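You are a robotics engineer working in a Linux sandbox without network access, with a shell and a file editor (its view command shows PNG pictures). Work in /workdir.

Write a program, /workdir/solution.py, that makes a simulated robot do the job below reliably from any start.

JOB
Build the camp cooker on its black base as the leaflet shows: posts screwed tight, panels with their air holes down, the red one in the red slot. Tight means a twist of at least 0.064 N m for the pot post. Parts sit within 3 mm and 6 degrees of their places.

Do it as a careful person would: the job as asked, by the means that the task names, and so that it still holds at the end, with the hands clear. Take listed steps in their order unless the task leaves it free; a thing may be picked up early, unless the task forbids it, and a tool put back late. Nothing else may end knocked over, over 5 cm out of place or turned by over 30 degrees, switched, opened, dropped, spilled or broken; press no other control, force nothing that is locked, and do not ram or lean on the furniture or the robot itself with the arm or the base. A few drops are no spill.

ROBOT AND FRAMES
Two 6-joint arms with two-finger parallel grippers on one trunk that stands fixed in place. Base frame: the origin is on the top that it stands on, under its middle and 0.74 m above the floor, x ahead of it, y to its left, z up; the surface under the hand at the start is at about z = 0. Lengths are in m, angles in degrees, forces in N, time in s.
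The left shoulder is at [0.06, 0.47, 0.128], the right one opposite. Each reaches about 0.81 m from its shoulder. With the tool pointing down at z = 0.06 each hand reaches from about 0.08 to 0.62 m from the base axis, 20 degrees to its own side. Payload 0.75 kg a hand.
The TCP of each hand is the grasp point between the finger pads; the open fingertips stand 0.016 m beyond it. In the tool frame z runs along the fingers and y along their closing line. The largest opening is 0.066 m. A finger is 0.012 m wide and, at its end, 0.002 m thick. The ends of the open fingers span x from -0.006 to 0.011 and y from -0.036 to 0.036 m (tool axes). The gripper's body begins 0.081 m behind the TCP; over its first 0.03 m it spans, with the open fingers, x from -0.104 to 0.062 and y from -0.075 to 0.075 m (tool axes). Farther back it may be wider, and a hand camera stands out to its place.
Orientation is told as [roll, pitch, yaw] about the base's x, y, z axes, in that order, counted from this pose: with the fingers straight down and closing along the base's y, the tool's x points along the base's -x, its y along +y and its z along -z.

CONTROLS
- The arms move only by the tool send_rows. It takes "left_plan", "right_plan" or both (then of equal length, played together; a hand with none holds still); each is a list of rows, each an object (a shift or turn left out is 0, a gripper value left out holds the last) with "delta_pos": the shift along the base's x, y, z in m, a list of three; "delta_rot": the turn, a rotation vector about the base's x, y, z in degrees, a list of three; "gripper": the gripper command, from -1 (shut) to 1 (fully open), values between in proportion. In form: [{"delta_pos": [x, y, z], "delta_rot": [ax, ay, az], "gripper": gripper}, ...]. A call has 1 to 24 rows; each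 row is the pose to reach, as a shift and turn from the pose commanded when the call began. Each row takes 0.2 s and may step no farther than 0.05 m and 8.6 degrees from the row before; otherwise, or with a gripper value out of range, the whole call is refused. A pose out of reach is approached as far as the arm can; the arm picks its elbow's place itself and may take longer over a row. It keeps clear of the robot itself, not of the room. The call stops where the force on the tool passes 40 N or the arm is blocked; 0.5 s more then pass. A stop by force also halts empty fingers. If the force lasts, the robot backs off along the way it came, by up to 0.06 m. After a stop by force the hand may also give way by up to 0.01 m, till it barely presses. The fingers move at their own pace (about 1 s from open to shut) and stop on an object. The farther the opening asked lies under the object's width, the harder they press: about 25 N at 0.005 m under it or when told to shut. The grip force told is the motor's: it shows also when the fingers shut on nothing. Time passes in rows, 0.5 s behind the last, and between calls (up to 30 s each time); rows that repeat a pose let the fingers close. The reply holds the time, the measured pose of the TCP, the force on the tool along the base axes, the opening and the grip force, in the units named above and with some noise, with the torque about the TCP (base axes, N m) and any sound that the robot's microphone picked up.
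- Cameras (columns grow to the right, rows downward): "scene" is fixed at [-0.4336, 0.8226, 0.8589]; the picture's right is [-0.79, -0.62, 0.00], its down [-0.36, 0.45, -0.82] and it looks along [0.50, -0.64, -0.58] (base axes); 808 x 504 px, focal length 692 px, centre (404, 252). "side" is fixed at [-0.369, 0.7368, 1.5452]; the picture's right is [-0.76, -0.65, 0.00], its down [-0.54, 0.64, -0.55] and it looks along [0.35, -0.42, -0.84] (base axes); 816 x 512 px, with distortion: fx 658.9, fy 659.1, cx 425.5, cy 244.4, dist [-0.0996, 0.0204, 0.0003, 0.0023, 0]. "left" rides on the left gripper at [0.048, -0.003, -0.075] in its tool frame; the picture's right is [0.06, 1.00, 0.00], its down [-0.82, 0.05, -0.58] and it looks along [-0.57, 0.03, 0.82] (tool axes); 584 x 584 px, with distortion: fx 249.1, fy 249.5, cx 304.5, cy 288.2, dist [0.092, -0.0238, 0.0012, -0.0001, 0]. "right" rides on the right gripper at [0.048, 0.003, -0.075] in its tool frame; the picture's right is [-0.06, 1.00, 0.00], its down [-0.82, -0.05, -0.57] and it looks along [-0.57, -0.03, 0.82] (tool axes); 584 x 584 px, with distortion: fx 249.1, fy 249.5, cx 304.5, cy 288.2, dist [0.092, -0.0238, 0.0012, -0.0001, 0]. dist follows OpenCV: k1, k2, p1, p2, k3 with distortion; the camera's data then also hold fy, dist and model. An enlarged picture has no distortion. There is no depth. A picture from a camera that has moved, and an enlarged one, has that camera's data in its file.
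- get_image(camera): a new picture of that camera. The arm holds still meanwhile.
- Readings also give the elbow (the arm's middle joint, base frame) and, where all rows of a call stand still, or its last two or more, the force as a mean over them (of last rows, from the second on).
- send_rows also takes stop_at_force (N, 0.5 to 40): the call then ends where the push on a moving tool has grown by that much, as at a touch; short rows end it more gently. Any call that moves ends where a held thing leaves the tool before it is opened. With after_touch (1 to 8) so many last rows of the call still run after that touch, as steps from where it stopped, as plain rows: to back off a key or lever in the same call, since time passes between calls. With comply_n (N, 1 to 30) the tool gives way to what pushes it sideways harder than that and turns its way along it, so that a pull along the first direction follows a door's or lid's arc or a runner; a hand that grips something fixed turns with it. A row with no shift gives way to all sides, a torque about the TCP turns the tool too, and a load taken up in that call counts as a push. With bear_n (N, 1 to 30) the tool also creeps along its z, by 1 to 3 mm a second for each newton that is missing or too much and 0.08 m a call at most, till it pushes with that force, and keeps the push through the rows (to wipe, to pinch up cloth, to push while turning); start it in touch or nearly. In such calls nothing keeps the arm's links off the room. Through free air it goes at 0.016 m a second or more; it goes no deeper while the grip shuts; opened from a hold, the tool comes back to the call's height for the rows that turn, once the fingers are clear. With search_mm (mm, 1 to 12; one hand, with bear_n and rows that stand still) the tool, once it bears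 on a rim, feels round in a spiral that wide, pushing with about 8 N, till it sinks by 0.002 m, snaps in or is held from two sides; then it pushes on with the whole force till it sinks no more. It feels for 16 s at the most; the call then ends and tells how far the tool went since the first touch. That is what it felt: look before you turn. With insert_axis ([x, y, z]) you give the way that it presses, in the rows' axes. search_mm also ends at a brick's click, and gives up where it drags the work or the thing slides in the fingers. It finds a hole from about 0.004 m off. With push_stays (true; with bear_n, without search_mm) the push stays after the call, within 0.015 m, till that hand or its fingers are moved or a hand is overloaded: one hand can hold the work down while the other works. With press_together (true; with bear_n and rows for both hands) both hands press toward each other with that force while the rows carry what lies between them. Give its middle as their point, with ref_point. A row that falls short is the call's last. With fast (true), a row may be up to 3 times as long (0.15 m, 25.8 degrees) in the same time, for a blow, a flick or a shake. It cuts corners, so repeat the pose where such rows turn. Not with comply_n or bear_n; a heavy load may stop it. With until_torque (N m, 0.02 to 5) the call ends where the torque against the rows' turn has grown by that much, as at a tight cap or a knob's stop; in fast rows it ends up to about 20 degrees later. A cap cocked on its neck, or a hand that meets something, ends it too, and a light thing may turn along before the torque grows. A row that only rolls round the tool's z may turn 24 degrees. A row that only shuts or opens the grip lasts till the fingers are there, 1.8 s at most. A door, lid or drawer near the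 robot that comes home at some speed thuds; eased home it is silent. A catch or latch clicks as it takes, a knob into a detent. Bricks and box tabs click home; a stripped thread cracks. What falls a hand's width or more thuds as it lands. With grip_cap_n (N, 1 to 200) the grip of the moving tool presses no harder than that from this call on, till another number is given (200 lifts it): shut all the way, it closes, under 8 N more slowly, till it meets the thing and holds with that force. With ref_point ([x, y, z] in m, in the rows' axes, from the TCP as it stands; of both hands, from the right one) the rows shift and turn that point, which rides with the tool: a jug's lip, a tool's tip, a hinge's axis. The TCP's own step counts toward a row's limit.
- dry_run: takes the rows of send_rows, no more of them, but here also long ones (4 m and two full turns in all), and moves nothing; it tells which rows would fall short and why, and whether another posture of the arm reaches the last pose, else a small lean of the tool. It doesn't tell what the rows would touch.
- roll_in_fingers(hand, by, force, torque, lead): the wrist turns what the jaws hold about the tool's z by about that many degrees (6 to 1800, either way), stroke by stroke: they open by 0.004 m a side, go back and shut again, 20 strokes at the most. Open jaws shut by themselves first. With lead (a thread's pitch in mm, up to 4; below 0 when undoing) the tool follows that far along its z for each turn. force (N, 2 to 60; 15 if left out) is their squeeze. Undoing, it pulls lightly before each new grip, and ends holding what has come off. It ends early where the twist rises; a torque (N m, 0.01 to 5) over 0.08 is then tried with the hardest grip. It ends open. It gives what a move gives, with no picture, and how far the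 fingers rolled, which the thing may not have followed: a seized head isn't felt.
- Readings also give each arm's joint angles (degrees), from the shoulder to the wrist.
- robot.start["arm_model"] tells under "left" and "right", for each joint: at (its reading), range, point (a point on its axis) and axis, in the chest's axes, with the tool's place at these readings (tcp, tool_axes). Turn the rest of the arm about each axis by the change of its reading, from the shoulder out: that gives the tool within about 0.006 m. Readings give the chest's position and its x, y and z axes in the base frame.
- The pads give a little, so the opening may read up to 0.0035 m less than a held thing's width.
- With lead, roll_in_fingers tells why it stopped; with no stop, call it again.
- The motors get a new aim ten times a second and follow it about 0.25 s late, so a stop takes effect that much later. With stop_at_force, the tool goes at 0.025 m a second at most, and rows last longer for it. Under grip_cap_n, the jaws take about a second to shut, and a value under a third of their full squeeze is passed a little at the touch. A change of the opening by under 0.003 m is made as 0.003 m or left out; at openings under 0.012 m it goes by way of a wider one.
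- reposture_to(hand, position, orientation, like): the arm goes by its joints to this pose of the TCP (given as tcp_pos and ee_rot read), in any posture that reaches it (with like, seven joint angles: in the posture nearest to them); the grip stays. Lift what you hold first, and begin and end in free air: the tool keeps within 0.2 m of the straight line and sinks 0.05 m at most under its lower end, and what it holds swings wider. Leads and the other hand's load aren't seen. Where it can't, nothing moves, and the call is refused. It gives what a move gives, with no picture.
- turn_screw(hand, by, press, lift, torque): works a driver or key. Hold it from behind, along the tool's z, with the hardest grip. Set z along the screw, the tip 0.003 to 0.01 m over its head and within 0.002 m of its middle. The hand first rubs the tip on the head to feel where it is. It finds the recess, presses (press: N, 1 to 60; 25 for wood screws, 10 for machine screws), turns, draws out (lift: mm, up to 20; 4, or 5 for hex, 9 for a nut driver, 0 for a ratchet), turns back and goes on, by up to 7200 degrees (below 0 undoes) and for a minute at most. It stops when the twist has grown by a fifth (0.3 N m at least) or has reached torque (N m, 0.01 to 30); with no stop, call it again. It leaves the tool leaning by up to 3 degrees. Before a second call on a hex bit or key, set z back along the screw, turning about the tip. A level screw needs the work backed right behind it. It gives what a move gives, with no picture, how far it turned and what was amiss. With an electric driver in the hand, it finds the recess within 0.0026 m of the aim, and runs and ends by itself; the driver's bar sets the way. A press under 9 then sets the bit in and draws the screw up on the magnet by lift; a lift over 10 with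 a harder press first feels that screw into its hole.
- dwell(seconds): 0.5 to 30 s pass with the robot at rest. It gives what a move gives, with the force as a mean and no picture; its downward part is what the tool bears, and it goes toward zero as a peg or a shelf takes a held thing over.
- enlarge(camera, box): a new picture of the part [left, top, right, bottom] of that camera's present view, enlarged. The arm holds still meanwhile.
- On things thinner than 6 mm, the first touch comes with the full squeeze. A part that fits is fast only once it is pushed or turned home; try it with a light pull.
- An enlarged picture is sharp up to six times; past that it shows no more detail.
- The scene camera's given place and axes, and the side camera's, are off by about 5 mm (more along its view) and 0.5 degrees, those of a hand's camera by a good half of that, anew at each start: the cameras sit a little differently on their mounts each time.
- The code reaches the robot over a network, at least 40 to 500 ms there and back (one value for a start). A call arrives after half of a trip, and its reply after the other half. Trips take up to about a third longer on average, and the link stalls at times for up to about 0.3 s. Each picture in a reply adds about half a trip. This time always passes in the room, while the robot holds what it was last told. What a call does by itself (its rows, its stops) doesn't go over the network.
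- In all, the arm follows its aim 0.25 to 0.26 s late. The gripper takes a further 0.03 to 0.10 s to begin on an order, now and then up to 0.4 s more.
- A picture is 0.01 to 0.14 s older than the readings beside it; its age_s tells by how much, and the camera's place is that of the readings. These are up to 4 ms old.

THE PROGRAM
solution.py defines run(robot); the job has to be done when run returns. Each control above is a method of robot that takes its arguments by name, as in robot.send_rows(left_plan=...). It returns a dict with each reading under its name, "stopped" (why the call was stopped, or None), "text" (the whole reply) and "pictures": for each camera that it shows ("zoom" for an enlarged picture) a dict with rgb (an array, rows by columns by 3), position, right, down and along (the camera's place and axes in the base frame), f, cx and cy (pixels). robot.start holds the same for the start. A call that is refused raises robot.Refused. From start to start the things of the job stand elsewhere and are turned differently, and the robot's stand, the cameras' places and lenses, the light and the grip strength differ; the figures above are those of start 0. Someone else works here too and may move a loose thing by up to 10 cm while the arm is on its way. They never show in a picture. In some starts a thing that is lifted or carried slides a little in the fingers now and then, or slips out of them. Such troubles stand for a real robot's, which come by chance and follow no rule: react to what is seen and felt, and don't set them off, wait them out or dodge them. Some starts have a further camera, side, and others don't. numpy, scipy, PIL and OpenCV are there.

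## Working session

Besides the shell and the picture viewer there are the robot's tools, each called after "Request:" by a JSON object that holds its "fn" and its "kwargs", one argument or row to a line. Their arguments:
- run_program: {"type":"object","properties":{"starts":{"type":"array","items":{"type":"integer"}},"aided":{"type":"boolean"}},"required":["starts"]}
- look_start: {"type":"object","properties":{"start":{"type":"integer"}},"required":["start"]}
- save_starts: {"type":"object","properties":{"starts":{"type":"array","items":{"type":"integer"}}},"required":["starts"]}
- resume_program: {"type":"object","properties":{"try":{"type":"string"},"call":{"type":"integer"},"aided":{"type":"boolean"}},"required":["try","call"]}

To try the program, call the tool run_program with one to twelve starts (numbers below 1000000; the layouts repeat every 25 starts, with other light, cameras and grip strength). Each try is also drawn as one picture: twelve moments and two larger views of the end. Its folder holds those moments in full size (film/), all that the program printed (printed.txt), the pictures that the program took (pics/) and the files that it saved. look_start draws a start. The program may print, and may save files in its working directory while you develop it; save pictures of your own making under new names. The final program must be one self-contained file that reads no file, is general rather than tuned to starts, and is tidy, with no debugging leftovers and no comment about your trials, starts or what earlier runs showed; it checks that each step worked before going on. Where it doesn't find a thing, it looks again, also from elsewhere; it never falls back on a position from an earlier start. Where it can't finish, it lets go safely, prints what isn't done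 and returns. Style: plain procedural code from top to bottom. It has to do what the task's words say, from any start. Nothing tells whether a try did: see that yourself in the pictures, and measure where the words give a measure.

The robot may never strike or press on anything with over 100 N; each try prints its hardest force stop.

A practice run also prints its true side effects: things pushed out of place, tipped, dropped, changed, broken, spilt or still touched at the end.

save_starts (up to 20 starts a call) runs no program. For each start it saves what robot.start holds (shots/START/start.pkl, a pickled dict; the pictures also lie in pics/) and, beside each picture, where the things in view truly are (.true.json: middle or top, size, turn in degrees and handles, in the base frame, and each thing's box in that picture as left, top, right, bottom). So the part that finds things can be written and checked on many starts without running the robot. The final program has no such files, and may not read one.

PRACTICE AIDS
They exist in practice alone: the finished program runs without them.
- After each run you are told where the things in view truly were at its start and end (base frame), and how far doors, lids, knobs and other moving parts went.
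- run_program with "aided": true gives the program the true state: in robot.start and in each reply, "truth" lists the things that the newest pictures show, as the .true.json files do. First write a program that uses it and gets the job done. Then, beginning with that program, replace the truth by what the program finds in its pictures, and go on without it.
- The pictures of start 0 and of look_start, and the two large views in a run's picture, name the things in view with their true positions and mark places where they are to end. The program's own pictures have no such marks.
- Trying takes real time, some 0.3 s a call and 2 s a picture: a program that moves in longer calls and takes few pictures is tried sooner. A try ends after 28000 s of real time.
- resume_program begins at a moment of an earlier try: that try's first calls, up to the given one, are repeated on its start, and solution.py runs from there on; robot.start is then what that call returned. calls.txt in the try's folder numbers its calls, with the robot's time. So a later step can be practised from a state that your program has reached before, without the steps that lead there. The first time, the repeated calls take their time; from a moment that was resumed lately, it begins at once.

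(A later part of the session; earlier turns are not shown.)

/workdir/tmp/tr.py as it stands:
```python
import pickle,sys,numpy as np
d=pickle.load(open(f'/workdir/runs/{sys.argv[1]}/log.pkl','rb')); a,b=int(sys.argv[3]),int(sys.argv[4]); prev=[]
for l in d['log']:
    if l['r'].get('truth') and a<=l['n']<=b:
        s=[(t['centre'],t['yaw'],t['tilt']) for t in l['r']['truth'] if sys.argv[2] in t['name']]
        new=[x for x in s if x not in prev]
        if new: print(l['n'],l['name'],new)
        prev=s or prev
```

```bash
cd /workdir && cat src/00_head.py src/10_geom.py src/20_arm.py
```

```text
"""Builds the camp cooker with two soft arms, guided by the hand cameras."""
import itertools
from types import SimpleNamespace

import cv2
import numpy as np
from numpy.linalg import inv, norm
from scipy.spatial import ConvexHull
from scipy.spatial.transform import Rotation

MM = 0.001
DEG = np.pi / 180
FINGERS_DOWN = np.diag([-1.0, 1.0, -1.0])
JOINTS = [0, 1, 3, 4, 5, 6]
WIDEST = 0.066
EMPTY = 0.00025
TIP = 0.0166
PAD = np.array([0.003, 0, 0.010])
CAMERA = np.array([0.048, 0, -0.075])
BODY = np.array(list(itertools.product(np.linspace(-0.104, 0.08, 8), np.linspace(-0.075, 0.075, 6), (-0.081, -0.14))))
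MAT = 0.009
TRUNK = 0.05

cell = SimpleNamespace()
dice = np.random.default_rng(0)


class Trouble(Exception):
    """A step did not work."""


class Lost(Trouble):
    """A part is not where it was: somebody has moved it, or it has slipped out of the fingers."""


# ---------------------------------------------------------------- geometry


def turn(vector):
    """Rotation matrix of a rotation vector."""
    return cv2.Rodrigues(np.array(vector, float))[0]


def frame(rotation=None, origin=(0, 0, 0)):
    pose = np.eye(4)
    pose[:3, 3] = origin
    if rotation is not None:
        pose[:3, :3] = rotation
    return pose


def shift(x=0.0, y=0.0, z=0.0):
    return frame(origin=(x, y, z))


def spin(angle):
    """A turn about z."""
    return frame(turn([0, 0, angle]))


def twist(six):
    return frame(turn(six[3:]), six[:3])


def untwist(pose):
    return np.r_[pose[:3, 3], Rotation.from_matrix(pose[:3, :3]).as_rotvec()]


def gap(pose, goal):
    """Shift and turn, about the world's axes, that lead from pose to goal."""
    return np.r_[goal[:3, 3] - pose[:3, 3], Rotation.from_matrix(goal[:3, :3] @ pose[:3, :3].T).as_rotvec()]


def apply(pose, points):
    return np.asarray(points) @ pose[:3, :3].T + pose[:3, 3]


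def unit(vector):
    return vector / (norm(vector, axis=-1, keepdims=True) + 1e-12)


def wrap(angle, period=2 * np.pi):
    return (angle + period / 2) % period - period / 2


def bearing(vector):
    return np.arctan2(vector[1], vector[0])


def tilt_of(pose):
    return np.arccos(np.clip(pose[2, 2], -1, 1))


def spread(*values):
    """Six standard deviations from millimetres and degrees, given as (shift, turn) or all six."""
    values = np.repeat(values, 6 // len(values))
    return values * [MM, MM, MM, DEG, DEG, DEG]


def righted(pose, axis=(0, 0, 1)):
    """The pose turned the shortest way, about its origin, so that its z lies along the axis."""
    cross = np.cross(pose[:3, 2], axis)
    angle = np.arctan2(norm(cross), pose[:3, 2] @ axis)
    return frame(turn(unit(cross) * angle) @ pose[:3, :3], pose[:3, 3])


def hand_pose(point, heading, lean=0.0, bank=0.0):
    """Fingers down, the camera looking toward the heading; lean swings the fingertips that way."""
    return frame(turn([0, 0, heading]) @ turn([0, -lean, 0]) @ turn([bank, 0, 0]) @ FINGERS_DOWN, point)


def jacobian(function, x):
    value = function(x)
    return value, np.array([(function(x + 1e-5 * e) - value) / 1e-5 for e in np.eye(len(x))]).T


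# ---------------------------------------------------------------- the arms

# Unknowns of an arm: its stand (6), joint zeros (6), sag under weight (6), camera mount (6).
UNKNOWN_SPREAD = np.r_[spread(4, 4, 4, 0.8, 0.8, 1.0), np.array([1.5, 1, 1, 3, 3, 4]) * DEG,
                       np.array([0.001, 0.15, 0.25, 0.8, 0.8, 0.001]) * DEG, spread(3, 0.25)]
# How far a motor's aim has to lead its joint before the joint moves.
STICTION = np.array([0.25, 0.62, 0.3, 0.05, 0.03, 0.2]) * DEG
# How far a joint hangs behind its motor's aim for each newton metre of weight.
DROOP = np.array([0, 0.18, 0.13, 0.8, 0.8, 0]) * DEG


def reported_tool(reading, hand):
    rotation = Rotation.from_euler("xyz", reading[hand + "_ee_rot"], degrees=True).as_matrix()
    return frame(rotation @ FINGERS_DOWN, reading[hand + "_tcp_pos"])


def reported_camera(picture):
    axes = Rotation.from_matrix(np.c_[picture["right"], picture["down"], picture["along"]])
    return frame(axes.as_matrix(), picture["position"])


def new_arm(start, hand):
    model = start["arm_model"][hand]
    chest = np.array(start["chest position"])
    tool_axes = Rotation.from_matrix(np.array(model["tool_axes"]).T).as_matrix()
    arm = SimpleNamespace(
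        hand=hand, zero=np.radians(model["at"])[JOINTS], limits=np.radians(model["range"])[JOINTS],
        points=np.array(model["point"])[JOINTS] + chest, axes=unit(np.array(model["axis"])[JOINTS]),
        tool_at_zero=frame(tool_axes, model["tcp"] + chest), unknowns=np.zeros(24), sightings=[],
        doubt=UNKNOWN_SPREAD.copy(), squares=0.05 * np.eye(6), products=np.zeros((6, 2)), mount_seen=None,
        mount=inv(reported_tool(start, hand)) @ reported_camera(start["pictures"][hand]))
    arm.shoulder, arm.clockwise = arm.points[1], np.sign(arm.axes[5] @ tool_axes[:, 2])
    arm.joints, arm.lead, arm.bias = arm.zero.copy(), np.zeros(6), np.zeros(6)
    level = frame(FINGERS_DOWN, chain(arm, aim_for(arm, arm.joints))[0][:3, 3])
    arm.aim = solve_joints(arm, level, arm.joints, nominal=True)
    return arm


def chain(arm, joints):
    """Nominal tool pose, with every joint's axis and a point on it."""
    pose, axes, points = np.eye(4), [], []
    for axis, point, angle in zip(arm.axes, arm.points, joints - arm.zero):
        axes.append(pose[:3, :3] @ axis)
        points.append(apply(pose, point))
        rotation = turn(axis * angle)
        pose = pose @ frame(rotation, point - rotation @ point)
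    return pose @ arm.tool_at_zero, np.array(axes), np.array(points)


def motion_matrix(arm, joints, point=None):
    """Shift of a point riding on the tool, and the tool's turn, per turn of each joint."""
    pose, axes, points = chain(arm, joints)
    return np.r_[np.cross(axes, (pose[:3, 3] if point is None else point) - points).T, axes.T]


def weight_torques(arm, joints):
    pose, axes, points = chain(arm, joints)
    links = [(1, 8.0, (points[1] + points[2]) / 2), (2, 7.0, (points[2] + points[4]) / 2),
             (5, 9.0, apply(pose, [0, 0, -0.12]))]
    torques = np.zeros(6)
    for last, weight, centre in links:
        lever = centre - points
        torques[:last + 1] += (weight * (axes[:, 1] * lever[:, 0] - axes[:, 0] * lever[:, 1]))[:last + 1]
    return torques


def true_tool(arm, joints=None, unknowns=None, torques=None):
    """Where the tool really is at these motor angles."""
    joints = arm.joints if joints is None else joints
    unknowns = arm.unknowns if unknowns is None else unknowns
    torques = weight_torques(arm, joints) if torques is None else torques
    stand = shift(*arm.shoulder) @ twist(unknowns[:6]) @ shift(*-arm.shoulder)
    return stand @ chain(arm, joints + unknowns[6:12] + unknowns[12:18] * torques)[0]


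def true_mount(arm, unknowns=None):
    return twist((arm.unknowns if unknowns is None else unknowns)[18:]) @ arm.mount


def solve_joints(arm, goal, joints, nominal=False):
    """Motor angles that bring the tool to the goal, or None."""
    joints = np.array(joints, float)
    for _ in range(30):
        error = gap(chain(arm, joints)[0] if nominal else true_tool(arm, joints), goal)
        if np.abs(error).max() < 1e-5:
            return joints
        step = np.linalg.solve(motion_matrix(arm, joints), error)
        joints += step * min(1.0, 0.4 / np.abs(step).max())
    return None


def shoulder_room(arm, tool):
    """How far the gripper's body is from the arm's own shoulder and its pedestal."""
    offsets = apply(tool, BODY) - arm.shoulder
    return np.hypot(norm(offsets[:, :2], axis=1), np.maximum(offsets[:, 2], 0)).min()


def has_room(arm, joints, elbow):
    """Whether the joints are clear of their stops, the elbow bent by so many degrees and not swung far out, and the hand free."""
    low, high = arm.limits.T + np.array([[5, 45, elbow - 2, 5, 4, 6], [-5, -4, -15 - elbow / 2, -5, -4, -6]]) * DEG
    if joints is None or np.any(joints < low) or np.any(joints > high):
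        return False
    tool, _, points = chain(arm, joints)
    return abs(points[2, 1]) < abs(arm.shoulder[1]) + 0.115 and shoulder_room(arm, tool) > 0.055 + elbow * MM


def posture(arm, goal, elbow=19):
    """Motor angles for the goal, or None."""
    outward = bearing(goal[:3, 3] - goal[:3, 2] * 0.2 - arm.shoulder)
    guess = np.array([0, 20, 65, 0, 95, 0]) * DEG
    guess[0] = arm.zero[0] + arm.axes[0, 2] * wrap(outward - bearing(arm.points[4] - arm.shoulder))
    pose, axes, _ = chain(arm, guess)
    guess[5] = wrap(gap(pose, righted(goal, pose[:3, 2]))[3:] @ axes[5])
    joints = solve_joints(arm, goal, guess)
    if joints is not None:
        joints[5] = wrap(joints[5])
    return joints if has_room(arm, joints, elbow) else None


def take_reading(reading):
    """Notes a reply; the joints are taken from their own readings and the tool's pose together."""
    cell.reading = reading
    for arm in cell.arms:
        rough = np.radians(reading[arm.hand + "_joint angles"])[JOINTS]
        weights = 1 / spread(0.07, 0.04)
        error = gap(chain(arm, rough)[0], reported_tool(reading, arm.hand))
        slopes = np.r_[weights[:, None] * motion_matrix(arm, rough), np.eye(6) / (0.06 * DEG)]
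        arm.joints = rough + np.linalg.lstsq(slopes, np.r_[weights * error, np.zeros(6)], rcond=None)[0]
        arm.opening = reading[arm.hand + "_gripper_width"]
        arm.force = np.array(reading[arm.hand + "_contact_force"])


def aim_for(arm, joints):
    """What the motors have to be told for the joints to rest at these angles."""
    return joints - DROOP * weight_torques(arm, joints) + arm.lead + arm.bias


def send_path(arm, path, learn=1.0, **options):
    """Takes the joints along the path, leading each motor by its friction. Tells whether all rows ran."""
    aims, previous = [], arm.joints
    for joints in path:
        arm.lead = np.clip(arm.lead + STICTION * (joints - previous) / (0.04 * DEG), -STICTION, STICTION)
        aims.append(aim_for(arm, joints))
        previous = joints
    for first in range(0, len(aims), 24):
        origin, batch = chain(arm, arm.aim)[0], aims[first:first + 24]
        steps = [gap(origin, chain(arm, aim)[0]) for aim in batch]
        rows = [{"delta_pos": s[:3].tolist(), "delta_rot": np.degrees(s[3:]).tolist()} for s in steps]
        reading = cell.robot.send_rows(**{arm.hand + "_plan": rows}, **options)
        take_reading(reading)
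        arm.aim = batch[-1]
        if reading["stopped"]:
            resume_aim(arm, reading)
            return False
    arm.bias = arm.bias + learn * (path[-1] - arm.joints)
    return True


def resume_aim(arm, reading):
    """Works out where a stopped call has left the motors' aim."""
    if "measured" in reading["stopped"]:
        arm.lead, arm.bias = STICTION * [0, 1, -1, 0, 0, 0], np.zeros(6)
    arm.aim = aim_for(arm, arm.joints)
    if "left the tool" in reading["stopped"]:
        raise Lost("a part slipped out of the %s hand" % arm.hand)


def straight_path(arm, start, goal, pace):
    """Motor angles along as straight a line of the tool as the arm allows, eased at both ends."""
    poses = [chain(arm, start + (goal - start) * t)[0] for t in np.linspace(0, 1, 5)]
    length, swing = sum(norm(gap(a, b).reshape(2, 3), axis=1) for a, b in zip(poses, poses[1:]))
    count = int(1.6 * max(length / pace, swing / (7 * DEG))) + 2
    shares = 0.5 - 0.5 * np.cos(np.pi * np.arange(1, count + 1) / count)
    curved = start + (goal - start) * shares[:, None]
    for straightness in (1, 0.6, 0.3):
        path = []
        for t, joints in zip(shares, curved):
            pose = chain(arm, joints)[0]
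            pose[:3, 3] += straightness * (poses[0][:3, 3] * (1 - t) + poses[-1][:3, 3] * t - pose[:3, 3])
            path.append(solve_joints(arm, pose, joints, nominal=True))
        if all(has_room(arm, joints, 16) for joints in path):
            return path
    return list(curved)


def travel(arm, *goals, pace=0.04):
    """Moves through the poses in free air, to within some millimetres."""
    path = [arm.joints]
    for goal in goals:
        joints = posture(arm, goal)
        if joints is None:
            raise Trouble("the %s hand cannot reach %s" % (arm.hand, goal[:3, 3].round(3)))
        path += straight_path(arm, path[-1], joints, pace)
    if not send_path(arm, path[1:]):
        raise Trouble("the %s hand was stopped on its way" % arm.hand)


def settle(arm, goal, point=PAD, within=1.2 * MM, tries=3):
    """Nudges the tool onto the goal in free air; a point riding on it counts most. The wrist does the finest part."""
    weights = np.array([1, 1, 0.5, 0.06, 0.06, 0.04])
    for _ in range(tries):
        error = gap(true_tool(arm) @ shift(*point), goal @ shift(*point))
        if not within < norm(weights * error) < 0.015:
            break
        motion = motion_matrix(arm, arm.joints, apply(chain(arm, arm.joints)[0], point))
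        step = np.linalg.solve(motion, error)
        free = np.abs(step) > np.array([0.08, 0.12, 0.12, 0, 0, 0]) * DEG
        step[~free] = 0
        step[free] = np.linalg.lstsq(weights[:, None] * motion[:, free], weights * error, rcond=None)[0]
        send_path(arm, [arm.joints + step * share for share in (0.6, 1)], np.array([1, 1, 1, 0.6, 0.5, 0.8]) * free)


def creep(arm, goal, learn=1.0, pace=0.005, **options):
    """A slow, straight move near things. Tells whether it ran to its end."""
    joints = solve_joints(arm, goal, arm.joints)
    if not has_room(arm, joints, 14):
        raise Trouble("the %s hand cannot reach %s" % (arm.hand, goal[:3, 3].round(3)))
    return send_path(arm, straight_path(arm, arm.joints, joints, pace), learn, **options)


def set_opening(arm, width, **options):
    """Opens or shuts the fingers and waits for them."""
    row = {"gripper": float(np.clip(2 * width / WIDEST - 1, -1, 1))}
    take_reading(cell.robot.send_rows(**{arm.hand + "_plan": [row, row, row]}, **options))
```

```bash
cd /workdir && cat tmp/seg.sh; ls runs | tail -14; tmp/seg.sh 041_start319 "tall panel at 0" 40 | cut -c1-220
```

```text
#!/bin/bash
# seg.sh RUN "step name" lines [skip]
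n=$(grep -n "^== $2" runs/$1/trace.txt | head -1 | cut -d: -f1); sed -n "$n,\$p" runs/$1/trace.txt | grep -v "^  File\|^    [a-z^~]" | tail -n +${4:-1} | head -$3 | cut -c1-165
040_start314
040_start320
041_start300
041_start301
041_start302
041_start303
041_start304
041_start306
041_start318
041_start319
041_start321
041_start322
041_start323
041_start324
== tall panel at 0 degrees c548 t936
 take tall panel c548 t936 left cost 6.2 at [404.2 245.1 9.0] grip [0.0 0.0 77.0] lean 30
   grip   c550 t942 22 -> 21.8 0.1N
      fit280 c552 v[181] tall panel share 1.00 n 75 at [404.29 239.13   9.38] tilt 6.5 d [ 0.08 -5.94  0.38 -6.49 -0.12  0.05]
   creep  c553 t949 off [1.0 0.1 -0.4 0.2 -0.1 0.4] z 95.8 F [0.7 0.7 1.3]
   settle c553 t949 off [1.0 0.1 -0.4 0.2 -0.1 0.4] z 95.8 F [0.7 0.7 1.3]
   grip   c554 t950 0 -> 0.8 33.5N
   creep  c555 t952 off [-1.7 -0.4 0.2 -0.3 0.0 -0.2] z 124.4 F [-0.2 -0.6 -1.5]
      fit281 c556 v[182] tall panel share 0.99 n 77 at [402.72 240.22  39.98] tilt 0.8 d [ 0.08 -0.01  0.34  0.   -0.04 -0.01]
 put c556 t952 [78.0 0.0 10.0]
   [557 send_rows] stopped in row 5 (left hand): the held thing left the tool; the commanded pose is now the measured one []
a part slipped out of the left hand
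 RECOVER tall panel c557 t954 Lost('a part slipped out of the left hand') open 0.0
   grip   c558 t956 16 -> 16.0 0.0N
      fit282 c561 v[183] tall panel share 0.68 n 57 at [409.52 226.65  10.58] tilt 14.5 d [  5.23 -12.48   1.2   -8.03   0.12   1.4 ]
      fit283 c561 v[183] tall panel share 0.68 n 57 at [409.51 226.65  10.58] tilt 14.5 d [  5.22 -12.48   1.2   -8.03   0.12   1.39]
      fit284 c561 v[183] tall panel share 0.60 n 49 at [409.63 234.41   9.97] tilt 9.3 d [ 5.34 -4.72  0.6  -2.83  0.15  1.5 ]
      fit285 c564 v[183, 184] tall panel share 0.85 n 148 at [395.67 240.23  15.28] tilt 11.8 d [-1.13  3.8  -1.24  2.56  0.75 -1.04]
 take tall panel c564 t970 left cost 7.6 at [395.7 240.2 15.3] grip [0.0 0.0 77.0] lean 30
   grip   c565 t972 22 -> 22.1 0.1N
      fit286 c569 v[185] tall panel share 1.00 n 73 at [395.68 239.71  15.73] tilt 12.0 d [ 0.01 -0.52  0.45 -0.19  0.09 -0.01]
      fit287 c571 v[186] tall panel share 0.69 n 53 at [403.17 248.44  14.72] tilt 0.8 d [-0.72  3.52  0.01 -0.8   0.   -0.42]
      fit288 c571 v[186] tall panel share 0.72 n 54 at [405.93 248.21  14.72] tilt 0.9 d [ 2.05  3.29  0.01 -0.95  0.   -0.49]
      fit289 c571 v[186] tall panel share 0.69 n 53 at [403.17 248.44  14.72] tilt 0.8 d [-0.72  3.52  0.01 -0.8   0.   -0.42]
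   creep  c572 t990 off [-1.1 -0.0 0.9 0.2 0.1 0.2] z 102.7 F [0.6 -0.2 1.5]
   settle c572 t990 off [-1.1 -0.0 0.9 0.2 0.1 0.2] z 102.7 F [0.6 -0.2 1.5]
   grip   c573 t991 0 -> 1.3 33.0N
   creep  c574 t994 off [0.0 -0.1 -1.5 -0.0 -0.2 -0.0] z 130.8 F [0.7 0.1 -1.4]
      fit290 c575 v[187] tall panel share 0.54 n 42 at [405.85 244.54  43.22] tilt 1.1 d [-0.52 -0.01  0.17 -0.03  0.34  0.43]
      fit291 c575 v[187] tall panel share 0.65 n 56 at [401.79 244.88  45.26] tilt 3.2 d [-4.57  0.33  2.21  0.1   3.27  0.27]
      fit292 c575 v[187] tall panel share 1.00 n 85 at [395.44 244.57  44.16] tilt 10.4 d [-10.93   0.02   1.1    0.02  10.47  -0.2 ]
 put c575 t994 [78.0 0.0 10.0]
the left hand cannot reach [ 0.42 -0.05  0.13]
 RECOVER tall panel c575 t994 Trouble('the left hand cannot reach [ 0.42 -0.05  0.13]') open 0.8
   settle c576 t995 off [-0.0 -0.1 0.4 -0.0 -0.1 -0.0] z 132.7 F [-1.8 0.8 -1.4]
   creep  c577 t998 off [-1.6 -0.5 11.5 -0.3 0.3 -0.2] z 113.7 F [-2.3 0.4 16.8]
   grip   c578 t1000 17 -> 16.8 0.0N
      fit293 c583 v[188] tall panel share 0.26 n 21 at [399.73 255.56  14.61] tilt 4.7 d [-6.2   7.35 -0.11 -3.72  0.06  1.14]
      fit294 c583 v[188] tall panel share 0.39 n 35 at [416.72 248.41  14.79] tilt 8.9 d [10.79  0.2   0.07  9.9  -0.26 -8.64]
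      fit295 c583 v[188] tall panel share 0.28 n 23 at [399.63 241.25  15.  ] tilt 14.9 d [ -6.31  -6.95   0.28 -13.91   0.17   1.22]
```

```bash
cd /workdir && python3 tmp/tr.py 041_start319 "tall wind" 555 580 | cut -c1-200 | head -70
```

```text
555 send_rows [([0.373, -0.124, 0.062], 31.0, 0), ([0.296, -0.123, 0.062], -29.0, 0), ([0.398, 0.237, 0.082], 0.0, 1), ([0.4, 0.284, 0.051], 0.0, 6), ([0.4, 0.329, 0.051], 0.0, 6)]
556 enlarge [([0.399, 0.236, 0.082], 0.0, 1)]
557 send_rows [([0.399, 0.24, 0.057], -1.0, 12)]
573 send_rows [([0.398, 0.239, 0.057], -1.0, 11)]
574 send_rows [([0.399, 0.241, 0.085], -1.0, 10)]
575 enlarge [([0.399, 0.241, 0.086], -1.0, 10)]
576 send_rows [([0.398, 0.241, 0.088], -1.0, 10)]
577 send_rows [([0.397, 0.24, 0.069], -1.0, 9)]
578 send_rows [([0.406, 0.227, 0.022], 9.0, 90)]
```

```bash
cd /workdir && tmp/seg.sh 041_start318 "stove c" 150 | grep -v "base share\|settle" | cut -c1-170 | head -130
```

```text
== stove c330 t679
 take stove c330 t679 right cost 14.5 at [437.7 -177.8 9.3] grip [0.0 0.0 23.0] lean 18
   grip   c332 t687 66 -> 65.9 0.2N
      fit221 c334 v[107] stove share 0.77 n 86 at [ 435.03 -175.81   10.17] tilt 2.6 d [-0.02  0.06 -0.19  0.13 -0.1   0.01]
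      fit222 c334 v[107] stove share 0.78 n 87 at [ 435.04 -175.81   10.17] tilt 2.6 d [-0.04 -0.12 -0.31 -0.16 -0.25 -0.01]
      fit223 c334 v[107] stove share 0.79 n 88 at [ 435.04 -175.81   10.16] tilt 2.6 d [ 0.07 -0.12 -0.04 -0.12 -0.09 -0.01]
      fit224 c334 v[107] stove share 0.77 n 86 at [ 435.03 -175.81   10.17] tilt 2.6 d [-0.21 -0.01 -0.04 -0.16 -0.21 -0.01]
      fit225 c334 v[107] stove share 0.77 n 86 at [ 435.04 -175.82   10.17] tilt 2.6 d [ 0.1  -0.01 -0.09  0.02 -0.13  0.  ]
      fit226 c334 v[107] stove share 0.79 n 89 at [ 434.78 -175.78   10.06] tilt 1.6 d [-0.15  0.2  -0.16  0.46  0.32  0.01]
      fit227 c334 v[107] stove share 0.79 n 89 at [ 435.03 -175.79   10.18] tilt 2.6 d [ 0.15  0.15 -0.08  0.22 -0.08  0.01]
   creep  c335 t696 off [-0.2 0.7 -2.3 -0.2 0.0 0.2] z 41.2 F [-0.2 0.1 0.6]
   grip   c337 t699 0 -> 57.1 10.1N
   creep  c338 t702 off [-0.8 -1.3 -2.2 -0.1 0.2 0.1] z 70.6 F [-0.2 -0.5 -1.4]
      fit228 c339 v[108] stove share 0.73 n 76 at [ 435.3  -176.97   38.02] tilt 3.0 d [ 1.67 -0.08  0.03  0.1  -1.78  0.02]
      fit229 c339 v[108] stove share 0.89 n 92 at [ 434.38 -176.9    38.44] tilt 0.1 d [ 0.76 -0.    0.45  0.14  1.39  0.02]
 put c339 t702 [-0.5 -0.4 12.4]
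      fit231 c342 v[110] stove share 0.81 n 80 at [339.92  -8.94  54.13] tilt 0.5 d [-0.21 -0.04 -0.1   0.12  0.36  0.07]
      fit232 c342 v[110] stove share 0.80 n 79 at [340.04  -8.97  54.1 ] tilt 0.5 d [-0.09 -0.07 -0.13  0.09  0.15  0.03]
   creep  c343 t711 off [-0.3 0.2 -1.8 -0.2 0.2 0.1] z 71.3 F [1.1 0.6 1.1]
   creep  c344 t713 off [0.5 -0.0 1.1 -0.0 -0.1 0.1] z 62.1 F [0.7 0.5 0.9]
   off_seat beside 0.4 above 8.1 tilt 0.1
   creep  c345 t715 off [0.8 1.1 2.1 0.5 -0.2 -0.4] z 54.2 F [0.4 -0.5 5.2]
   off_seat beside 1.2 above 0.2 tilt 0.6
      fit233 c346 v[111] stove share 0.88 n 46 at [341.16  -9.93  22.04] tilt 0.2 d [-0.05 -0.2   0.02 -0.74  0.29 -0.03]
   off_seat beside 1.7 above 0.4 tilt 0.2
   creep  c347 t717 off [0.2 -0.4 -3.7 -0.4 0.1 -0.5] z 58.4 F [0.9 1.2 -0.1]
      fit235 c349 v[113] stove share 0.85 n 60 at [340.32 -11.93  26.44] tilt 0.3 d [-0.   -0.13  0.07  0.08  0.02 -0.  ]
      fit236 c349 v[113] stove share 0.89 n 63 at [340.46 -11.85  26.38] tilt 0.3 d [ 0.14 -0.05  0.02  0.18 -0.24 -0.02]
   creep  c350 t719 off [0.2 0.3 -0.1 -0.1 -0.2 0.1] z 58.9 F [1.2 2.9 -0.4]
   off_seat beside 0.4 above 4.9 tilt 0.2
   creep  c351 t721 off [0.0 0.5 2.3 0.3 -0.2 0.4] z 54.4 F [-0.4 0.2 0.4]
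   off_seat beside 0.4 above 0.4 tilt 0.4
      fit237 c352 v[114] stove share 0.83 n 49 at [340.26 -10.24  22.17] tilt 0.4 d [-0.02 -0.01  0.   -0.05 -0.03 -0.01]
      fit238 c352 v[114] stove share 0.80 n 40 at [340.33  -8.86  21.46] tilt 1.7 d [ 0.06  1.37 -0.71  1.39  0.08  0.18]
   off_seat beside 0.5 above 0.4 tilt 0.4
 release c352 t721
   creep  c353 t723 off [0.7 0.0 0.0 -0.0 0.0 0.3] z 55.5 F [1.3 2.2 -0.7]
   grip   c354 t724 66 -> 66.1 0.0N
   creep  c355 t727 off [-0.4 -1.3 -0.4 0.1 -0.1 0.0] z 95.5 F [0.4 0.0 -1.6]
      fit240 c357 v[116] stove share 0.81 n 83 at [342.03  -9.21  21.64] tilt 0.3 d [-0.22  0.28  0.06  0.53  0.54  0.  ]
   off_seat beside 1.8 above -0.0 tilt 0.3
      fit242 c360 v[116, 118] stove share 0.71 n 151 at [341.66 -10.17  22.3 ] tilt 0.4 d [-0.1  -0.54  0.23 -0.86  0.35 -0.  ]
      fit243 c360 v[116, 118] stove share 0.68 n 146 at [341.67 -10.17  22.26] tilt 0.4 d [-0.38 -0.43  0.43 -0.57  0.95 -0.01]
      fit244 c360 v[116, 118] stove share 0.71 n 151 at [341.67 -10.16  22.26] tilt 0.4 d [ 0.02 -0.58  0.3  -0.8   0.27 -0.  ]
      fit245 c360 v[116, 118] stove share 0.71 n 152 at [341.67 -10.17  22.25] tilt 0.4 d [-0.03 -0.32  0.35 -0.54  0.35 -0.  ]
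      fit246 c360 v[116, 118] stove share 0.71 n 151 at [341.67 -10.17  22.26] tilt 0.4 d [-0.04 -0.64  0.27 -0.96  0.37 -0.01]
      fit247 c360 v[116, 118] stove share 0.70 n 150 at [341.67 -10.17  22.28] tilt 0.4 d [-0.25 -0.78  0.33 -1.16  0.62 -0.01]
      fit248 c360 v[116, 118] stove share 0.71 n 151 at [341.66 -10.17  22.28] tilt 0.4 d [-0.02 -0.54  0.23 -0.75  0.28 -0.  ]
   off_seat beside 1.4 above 0.7 tilt 0.4
 seated True c360 t732
   TRUTH stove [1.0 1.0 0.1] yaw -31.0 tilt 0 base [0.335, -0.006, 0.02] -90.0 panels []
   off_seat beside 1.4 above 0.7 tilt 0.4
## checkpoint 11 at call 360 clock 732.5
== cover c360 t732
 take cover c360 t732 right cost 15.3 at [343.8 -175.1 10.3] grip [0.0 0.0 11.0] lean 0
   grip   c361 t740 26 -> 27.7 0.1N
      fit249 c363 v[119] cover share 0.89 n 57 at [ 344.31 -175.02    9.18] tilt 0.3 d [ 0.08 -0.02 -0.03 -1.02  1.   -0.01]
   creep  c364 t748 off [-1.0 -1.3 -1.3 -0.4 0.1 0.1] z 28.9 F [-0.1 -0.5 0.8]
   grip   c367 t752 0 -> 10.6 32.3N
   creep  c368 t754 off [0.8 0.3 1.0 0.2 -0.2 -0.0] z 60.4 F [-0.1 -0.2 -1.7]
      fit250 c369 v[120] cover share 0.84 n 43 at [ 345.14 -174.29   40.93] tilt 0.2 d [ 0.09  0.07  0.5  -0.34  0.59  0.  ]
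      fit251 c369 v[120] cover share 0.84 n 43 at [ 345.14 -174.29   40.94] tilt 0.2 d [ 0.09  0.07  0.5  -0.35  0.59 -0.  ]
 put c369 t754 [0.8 0.5 52.4]
      fit253 c372 v[122] cover share 0.86 n 44 at [339.83  -8.18  83.82] tilt 0.2 d [-0.06 -0.02  0.11  0.1  -0.01  0.  ]
   creep  c373 t762 off [-1.7 -2.0 -5.3 -0.5 0.3 0.1] z 85.9 F [0.8 2.8 0.2]
   off_seat beside 1.5 above 11.8 tilt 0.3
   creep  c376 t766 off [1.1 -1.7 2.2 0.0 -0.0 -0.4] z 81.5 F [-1.3 -2.0 2.3]
   off_seat beside 2.0 above 0.2 tilt 0.0
      fit254 c377 v[123] cover share 0.86 n 44 at [342.44 -12.11  61.79] tilt 0.4 d [ 0.   -0.03 -0.12 -0.34  0.2  -0.  ]
   off_seat beside 1.9 above 0.2 tilt 0.4
   creep  c378 t768 off [1.4 -1.1 0.1 0.0 -0.0 -0.3] z 89.5 F [0.3 0.7 -2.5]
      fit256 c380 v[125] cover share 0.76 n 39 at [342.83 -11.51  70.19] tilt 0.1 d [-0.03 -0.04  0.13 -0.06  0.03  0.  ]
      fit257 c380 v[125] cover share 0.79 n 41 at [343.07 -11.47  69.55] tilt 1.1 d [ 0.21  0.   -0.51 -0.07 -1.03 -0.01]
      fit258 c380 v[125] cover share 0.77 n 40 at [343.07 -11.47  69.54] tilt 1.1 d [ 0.21 -0.   -0.52 -0.1  -1.05 -0.01]
   creep  c381 t770 off [0.9 -1.1 -1.1 0.2 0.0 -0.2] z 85.0 F [0.7 2.8 1.2]
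   off_seat beside 0.4 above 5.1 tilt 0.1
   creep  c383 t773 off [0.8 0.8 3.7 0.1 -0.0 0.1] z 82.8 F [0.2 -0.6 0.8]
   off_seat beside 1.2 above 1.7 tilt 0.1
   creep  c384 t774 off [0.5 2.3 4.2 0.2 -0.4 -0.2] z 81.7 F [1.4 2.7 3.3]
      fit259 c385 v[126] cover share 0.86 n 44 at [341.74  -7.92  62.15] tilt 0.3 d [ 0.   -0.02 -0.02 -0.25  0.12 -0.  ]
   off_seat beside 2.3 above 0.7 tilt 0.3
   creep  c386 t776 off [-0.1 1.6 0.9 -0.1 -0.2 -0.1] z 90.0 F [-0.9 -0.4 -1.7]
      fit261 c388 v[128] cover share 0.84 n 43 at [341.43  -8.46  70.77] tilt 0.3 d [ 0.    0.    0.03  0.08 -0.12  0.  ]
      fit262 c388 v[128] cover share 0.84 n 43 at [341.43  -8.46  70.77] tilt 0.3 d [ 0.    0.    0.03  0.07 -0.11  0.  ]
   creep  c389 t779 off [-0.9 1.3 2.1 0.4 -0.2 0.0] z 88.3 F [2.4 4.8 -0.3]
   off_seat beside 0.3 above 5.6 tilt 0.2
   creep  c392 t783 off [0.7 -0.2 2.1 -0.1 -0.1 0.0] z 81.3 F [1.0 1.2 6.4]
   off_seat beside 0.7 above 0.1 tilt 0.1
      fit263 c393 v[129] cover share 0.86 n 44 at [342.28  -9.84  61.43] tilt 0.2 d [-0.03  0.01 -0.02  0.03  0.21  0.  ]
   off_seat beside 0.8 above -0.1 tilt 0.2
 release c393 t783
   creep  c394 t784 off [0.6 -1.6 0.1 -0.2 0.2 -0.1] z 82.2 F [-1.1 -0.9 -0.2]
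   grip   c395 t786 24 -> 23.6 0.0N
   creep  c396 t788 off [-0.0 -1.7 -3.2 -0.7 0.3 -0.3] z 108.9 F [-0.4 0.7 -0.5]
      fit265 c398 v[131] cover share 0.92 n 57 at [343.7  -11.48  61.59] tilt 0.4 d [-0.03 -0.    0.32  0.18  1.31 -0.  ]
   off_seat beside 2.9 above -0.0 tilt 0.4
      fit267 c402 v[131, 133] cover share 0.83 n 104 at [343.56 -11.42  62.09] tilt 0.6 d [-0.09 -0.25  0.78 -0.68  1.13  0.  ]
   off_seat beside 3.0 above 0.5 tilt 0.6
 seated False c402 t796
   TRUTH cover [2.0 0.0 0.1] yaw -106.0 tilt 0 base [0.335, -0.006, 0.02] -90.0 panels []
   off_seat beside 3.0 above 0.5 tilt 0.6
 take cover c402 t796 right cost 29.6 at [343.6 -11.4 62.1] grip [0.0 0.0 11.0] lean 0
   grip   c403 t798 26 -> 26.6 0.1N
      fit268 c406 v[134] cover share 0.86 n 56 at [343.55 -11.48  61.86] tilt 0.3 d [ 0.09  0.05 -0.29 -0.65 -0.14 -0.  ]
   creep  c407 t808 off [1.6 1.6 3.6 0.3 -0.2 0.0] z 86.5 F [0.2 -0.3 0.4]
   grip   c410 t812 0 -> 10.6 31.7N
   creep  c411 t815 off [-0.9 -1.0 -4.6 -0.4 0.2 0.0] z 108.4 F [1.0 1.0 -1.0]
      fit269 c412 v[135] cover share 0.87 n 45 at [341.96 -12.32  87.68] tilt 0.9 d [-0.38 -0.29  0.22 -0.34  0.44 -0.  ]
 put c412 t815 [0.8 0.5 52.4]
      fit271 c415 v[137] cover share 0.88 n 46 at [343.8   -9.48  85.18] tilt 0.1 d [-0.   -0.02  0.03 -0.07 -0.16 -0.  ]
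   creep  c416 t819 off [-0.8 0.1 -1.1 0.0 -0.2 0.1] z 91.6 F [3.1 4.9 0.4]
   off_seat beside 0.8 above 8.9 tilt 0.2
   creep  c417 t821 off [-2.0 -0.4 2.2 0.1 0.0 0.4] z 82.9 F [0.4 0.9 1.5]
   off_seat beside 2.0 above 0.2 tilt 0.1
      fit272 c418 v[138] cover share 0.80 n 41 at [339.45 -10.41  62.04] tilt 0.3 d [-0.03  0.03 -0.02  0.1   0.17  0.  ]
      fit273 c418 v[138] cover share 0.77 n 40 at [339.45 -10.44  62.61] tilt 1.2 d [-0.03  0.01  0.55  0.6  -0.86 -0.  ]
   off_seat beside 2.0 above 0.3 tilt 0.3
   creep  c419 t823 off [-1.8 -1.5 -3.0 -0.1 0.2 0.2] z 87.7 F [-1.8 -2.0 -0.7]
      fit275 c421 v[140] cover share 0.86 n 44 at [339.82 -11.83  66.59] tilt 0.5 d [ 0.08 -0.01 -0.13 -0.27  0.06 -0.  ]
   creep  c422 t825 off [-0.3 0.3 1.9 -0.1 -0.0 0.0] z 89.5 F [-2.1 -3.6 -0.7]
   off_seat beside 0.4 above 6.9 tilt 0.1
   creep  c423 t827 off [-0.2 0.7 1.7 0.3 -0.2 0.0] z 82.4 F [1.9 1.6 8.6]
   off_seat beside 0.8 above -0.3 tilt 0.4
      fit276 c424 v[141] cover share 0.88 n 45 at [341.1   -9.99  61.59] tilt 0.2 d [-0.12 -0.11  0.07 -0.47  0.45  0.  ]
   off_seat beside 0.6 above -0.0 tilt 0.2
 release c424 t827
   creep  c425 t829 off [0.4 1.5 -0.8 0.3 0.0 0.0] z 82.9 F [0.3 2.7 1.1]
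   grip   c426 t830 24 -> 23.6 0.0N
   creep  c427 t832 off [0.5 -0.3 -0.1 0.1 -0.3 -0.0] z 112.8 F [0.6 1.5 -0.9]
```

```bash
cd /workdir && tmp/seg.sh 041_start318 "checking the stove" 400 | grep -v "base share\|settle\|creep\|grip  " | awk '/^== ring/{exit} {print}' | cut -c1-150 | awk '!/fit/ || (NR%3==0)' | head -90
```

```text
== checking the stove c452 t873
      fit293 c457 v[154] stove share 0.72 n 58 at [342.4   -8.23  21.26] tilt 0.5 d [ 0.09  0.11 -0.18  0.05 -0.34 -0.  ]
      fit296 c457 v[154] stove share 0.62 n 55 at [342.34  -7.18  21.74] tilt 1.9 d [-0.09 -0.4  -0.37 -0.19  0.29  0.01]
   off_seat beside 3.3 above 0.2 tilt 0.5
   off_seat beside 3.5 above -0.2 tilt 0.2
 seated False c460 t893
   TRUTH stove [1.0 3.0 0.1] yaw -30.0 tilt 0 base [0.335, -0.006, 0.02] -90.0 panels []
 take stove c460 t893 left cost 29.3 at [342.7 -8.2 21.4] grip [0.0 0.0 23.0] lean 18
      fit301 c463 v[157] stove share 0.69 n 59 at [342.45  -7.72  20.41] tilt 0.9 d [-0.61  0.24  0.92 -0.11  0.87  0.01]
      fit304 c468 v[158] stove share 0.56 n 57 at [348.02  -8.96  50.59] tilt 3.2 d [ 1.65 -2.14  0.02 -2.14 -1.9   0.11]
 put c468 t910 [-0.5 -0.4 12.4]
      fit310 c471 v[160] stove share 0.54 n 55 at [339.65 -13.21  51.75] tilt 2.7 d [ 1.88 -2.15 -0.71 -1.68 -1.81  0.11]
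      fit313 c472 v[161] stove share 0.58 n 58 at [339.79 -12.89  53.27] tilt 0.5 d [ 1.4  -1.72 -0.5   0.52  0.41 -0.03]
the stove does not show in the fingers
 RECOVER stove c472 t912 Trouble('the stove does not show in the fingers') open 56.5
      fit317 c478 v[162] stove share 0.78 n 79 at [344.13  -9.74  21.17] tilt 0.2 d [ 0.07  0.18 -1.02  0.27  0.31  0.  ]
      fit320 c478 v[162] stove share 0.78 n 79 at [344.13  -9.74  21.16] tilt 0.2 d [ 0.14 -0.02 -0.41 -0.02  0.03 -0.  ]
      fit323 c481 v[162, 163] stove share 0.69 n 134 at [344.12  -9.79  21.41] tilt 0.2 d [-0.14  0.85 -0.15  1.24  0.18  0.01]
      fit326 c481 v[162, 163] stove share 0.69 n 134 at [344.13  -9.77  21.41] tilt 0.2 d [-0.06  0.28  0.13  0.31  0.01  0.  ]
      fit329 c481 v[162, 163] stove share 0.69 n 134 at [344.12  -9.78  21.41] tilt 0.2 d [-0.01  0.34  0.03  0.44  0.02  0.  ]
   off_seat beside 3.4 above 0.3 tilt 0.2
 take stove c482 t935 right cost 30.4 at [344.1 -9.8 21.4] grip [0.0 0.0 23.0] lean 12
      fit331 c486 v[165] stove share 0.74 n 55 at [344.21 -10.3   21.22] tilt 0.5 d [-0.6  -0.55 -0.61 -0.92  1.18 -0.01]
      fit334 c486 v[165] stove share 0.67 n 51 at [344.57  -9.43  21.5 ] tilt 1.4 d [-0.37 -0.05 -1.07 -0.02  0.54  0.01]
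      fit337 c486 v[165] stove share 0.74 n 55 at [344.2  -10.3   21.22] tilt 0.5 d [-0.25 -0.69 -0.7  -0.96  0.68 -0.01]
      fit340 c493 v[166] stove share 0.51 n 38 at [346.88 -10.87  47.43] tilt 7.3 d [ 3.93 -0.18 -0.33 -0.67 -6.9   0.07]
 put c493 t964 [-0.5 -0.4 12.4]
      fit343 c497 v[168] stove share 0.62 n 51 at [342.   -12.76  51.12] tilt 1.7 d [ 1.01 -0.78  0.32 -0.9  -1.48  0.1 ]
      fit346 c497 v[168] stove share 0.49 n 34 at [339.45  -6.77  49.02] tilt 8.9 d [-1.53  5.22 -1.78  8.56  2.08  0.42]
   off_seat beside 1.8 above 5.4 tilt 0.3
   off_seat beside 2.1 above -0.0 tilt 0.5
      fit347 c502 v[169] stove share 0.90 n 60 at [339.27 -13.46  22.09] tilt 1.4 d [-0.67 -0.11  0.49 -0.13  1.27 -0.14]
   off_seat beside 1.9 above 0.5 tilt 1.4
      fit350 c505 v[171] stove share 0.78 n 58 at [341.73 -14.44  25.05] tilt 1.4 d [ 0.39 -0.7   0.16 -0.96 -0.52 -0.  ]
   off_seat beside 1.7 above 9.0 tilt 0.5
   off_seat beside 1.0 above 0.7 tilt 0.0
      fit351 c510 v[172] stove share 0.86 n 57 at [340.06  -9.05  22.11] tilt 0.7 d [ 0.08  0.59 -0.07  0.53 -0.26  0.07]
   off_seat beside 1.3 above 0.6 tilt 0.7
 release c510 t992
      fit353 c515 v[174] stove share 0.75 n 56 at [341.76  -6.86  21.45] tilt 0.6 d [-0.95 -0.08 -1.   -0.48  1.17 -0.  ]
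      fit356 c515 v[174] stove share 0.54 n 49 at [344.54  -6.18  21.72] tilt 5.2 d [ 0.77  0.8  -1.36  0.96 -1.81  0.04]
      fit359 c515 v[174] stove share 0.76 n 56 at [341.02  -7.11  21.55] tilt 0.5 d [ 0.01 -0.09 -0.16 -0.41 -0.27  0.  ]
   off_seat beside 3.7 above 0.1 tilt 0.5
      fit362 c519 v[174, 176] stove share 0.70 n 122 at [341.55  -7.66  22.33] tilt 0.4 d [-0.38 -0.15 -0.06  0.06  0.74 -0.01]
      fit365 c519 v[174, 176] stove share 0.70 n 122 at [341.55  -7.66  22.33] tilt 0.4 d [ 0.04 -0.1   0.36 -0.02 -0.05  0.  ]
   off_seat beside 3.5 above 0.9 tilt 0.4
 seated False c519 t1008
   TRUTH stove [0.0 4.0 0.1] yaw 89.0 tilt 0 base [0.335, -0.006, 0.02] -90.0 panels []
   off_seat beside 3.5 above 0.9 tilt 0.4
 take stove c519 t1008 right cost 29.7 at [341.6 -7.7 22.3] grip [0.0 0.0 23.0] lean 12
      fit369 c523 v[177] stove share 0.78 n 56 at [341.1   -6.36  22.05] tilt 1.3 d [-0.53  0.72 -0.46  1.14  0.62  0.01]
      fit372 c523 v[177] stove share 0.66 n 47 at [340.92  -7.38  21.16] tilt 1.2 d [-0.03  0.04 -0.09  0.2  -0.18  0.  ]
      fit375 c529 v[178] stove share 0.52 n 42 at [343.3   -5.58  50.7 ] tilt 0.5 d [ 0.3  -0.87 -0.38 -1.07  0.02 -0.07]
      fit378 c529 v[178] stove share 0.47 n 35 at [339.51   0.71  49.14] tilt 11.7 d [-3.49  5.43 -1.94  8.32  6.19 -0.09]
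 put c529 t1034 [-0.5 -0.4 12.4]
      fit381 c532 v[180] stove share 0.72 n 58 at [340.12 -11.78  51.8 ] tilt 0.3 d [ 0.15 -0.28  0.12 -0.38 -0.16 -0.01]
   off_seat beside 1.6 above 9.2 tilt 0.4
   off_seat beside 1.7 above 0.4 tilt 0.4
   off_seat beside 1.9 above -0.1 tilt 0.3
      fit388 c541 v[183] stove share 0.64 n 52 at [341.02 -11.18  27.31] tilt 0.2 d [-0.04  0.06 -0.03 -0.    0.01 -0.  ]
   off_seat beside 1.2 above 5.5 tilt 0.2
   off_seat beside 0.5 above 0.4 tilt 0.3
   off_seat beside 0.5 above 0.3 tilt 0.4
 release c545 t1055
   off_seat beside 1.0 above 0.0 tilt 0.1
 seated True c550 t1061
   TRUTH stove [0.0 1.0 0.1] yaw 86.0 tilt 0 base [0.335, -0.006, 0.02] -90.0 panels []
   off_seat beside 1.0 above 0.0 tilt 0.1
      fit394 c555 v[188] cover share 0.84 n 53 at [342.24  -8.47  62.03] tilt 0.9 d [ 0.03  0.15 -0.33 -0.88 -1.33  0.02]
   off_seat beside 2.9 above 0.5 tilt 0.9
   off_seat beside 2.8 above -0.1 tilt 0.5
 seated False c559 t1081
   TRUTH cover [1.0 3.0 0.1] yaw -110.0 tilt 0 base [0.335, -0.006, 0.02] -90.0 panels []
 take cover c559 t1081 right cost 27.3 at [342.6 -8.3 61.2] grip [0.0 0.0 11.0] lean 0
      fit399 c567 v[192] cover share 0.86 n 44 at [342.71  -8.61  88.07] tilt 0.2 d [ 0.13 -0.03 -0.08  0.26  0.35 -0.  ]
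 put c567 t1095 [0.1 0.7 52.4]
   off_seat beside 0.6 above 9.7 tilt 0.3
   off_seat beside 0.4 above 0.9 tilt 0.1
   off_seat beside 0.5 above 0.5 tilt 0.5
 release c575 t1113
      fit405 c580 v[197] cover share 0.74 n 46 at [339.43  -8.77  62.88] tilt 1.3 d [-0.49  0.22  1.19  0.07  0.9   0.  ]
   off_seat beside 1.3 above 0.1 tilt 0.2
 seated True c580 t1118
   TRUTH cover [-1.0 2.0 0.1] yaw 70.0 tilt 0 base [0.335, -0.006, 0.02] -90.0 panels []
   off_seat beside 1.3 above 0.1 tilt 0.2
      fit408 c585 v[199] stove share 0.83 n 71 at [340.76 -10.25  21.17] tilt 1.2 d [-0.33  0.27 -0.28  0.48  0.75 -0.02]
   off_seat beside 1.2 above 0.0 tilt 1.2
 seated True c585 t1131
   TRUTH stove [0.0 2.0 0.1] yaw 86.0 tilt 0 base [0.335, -0.006, 0.02] -90.0 panels []
   off_seat beside 1.5 above -0.2 tilt 0.3
```

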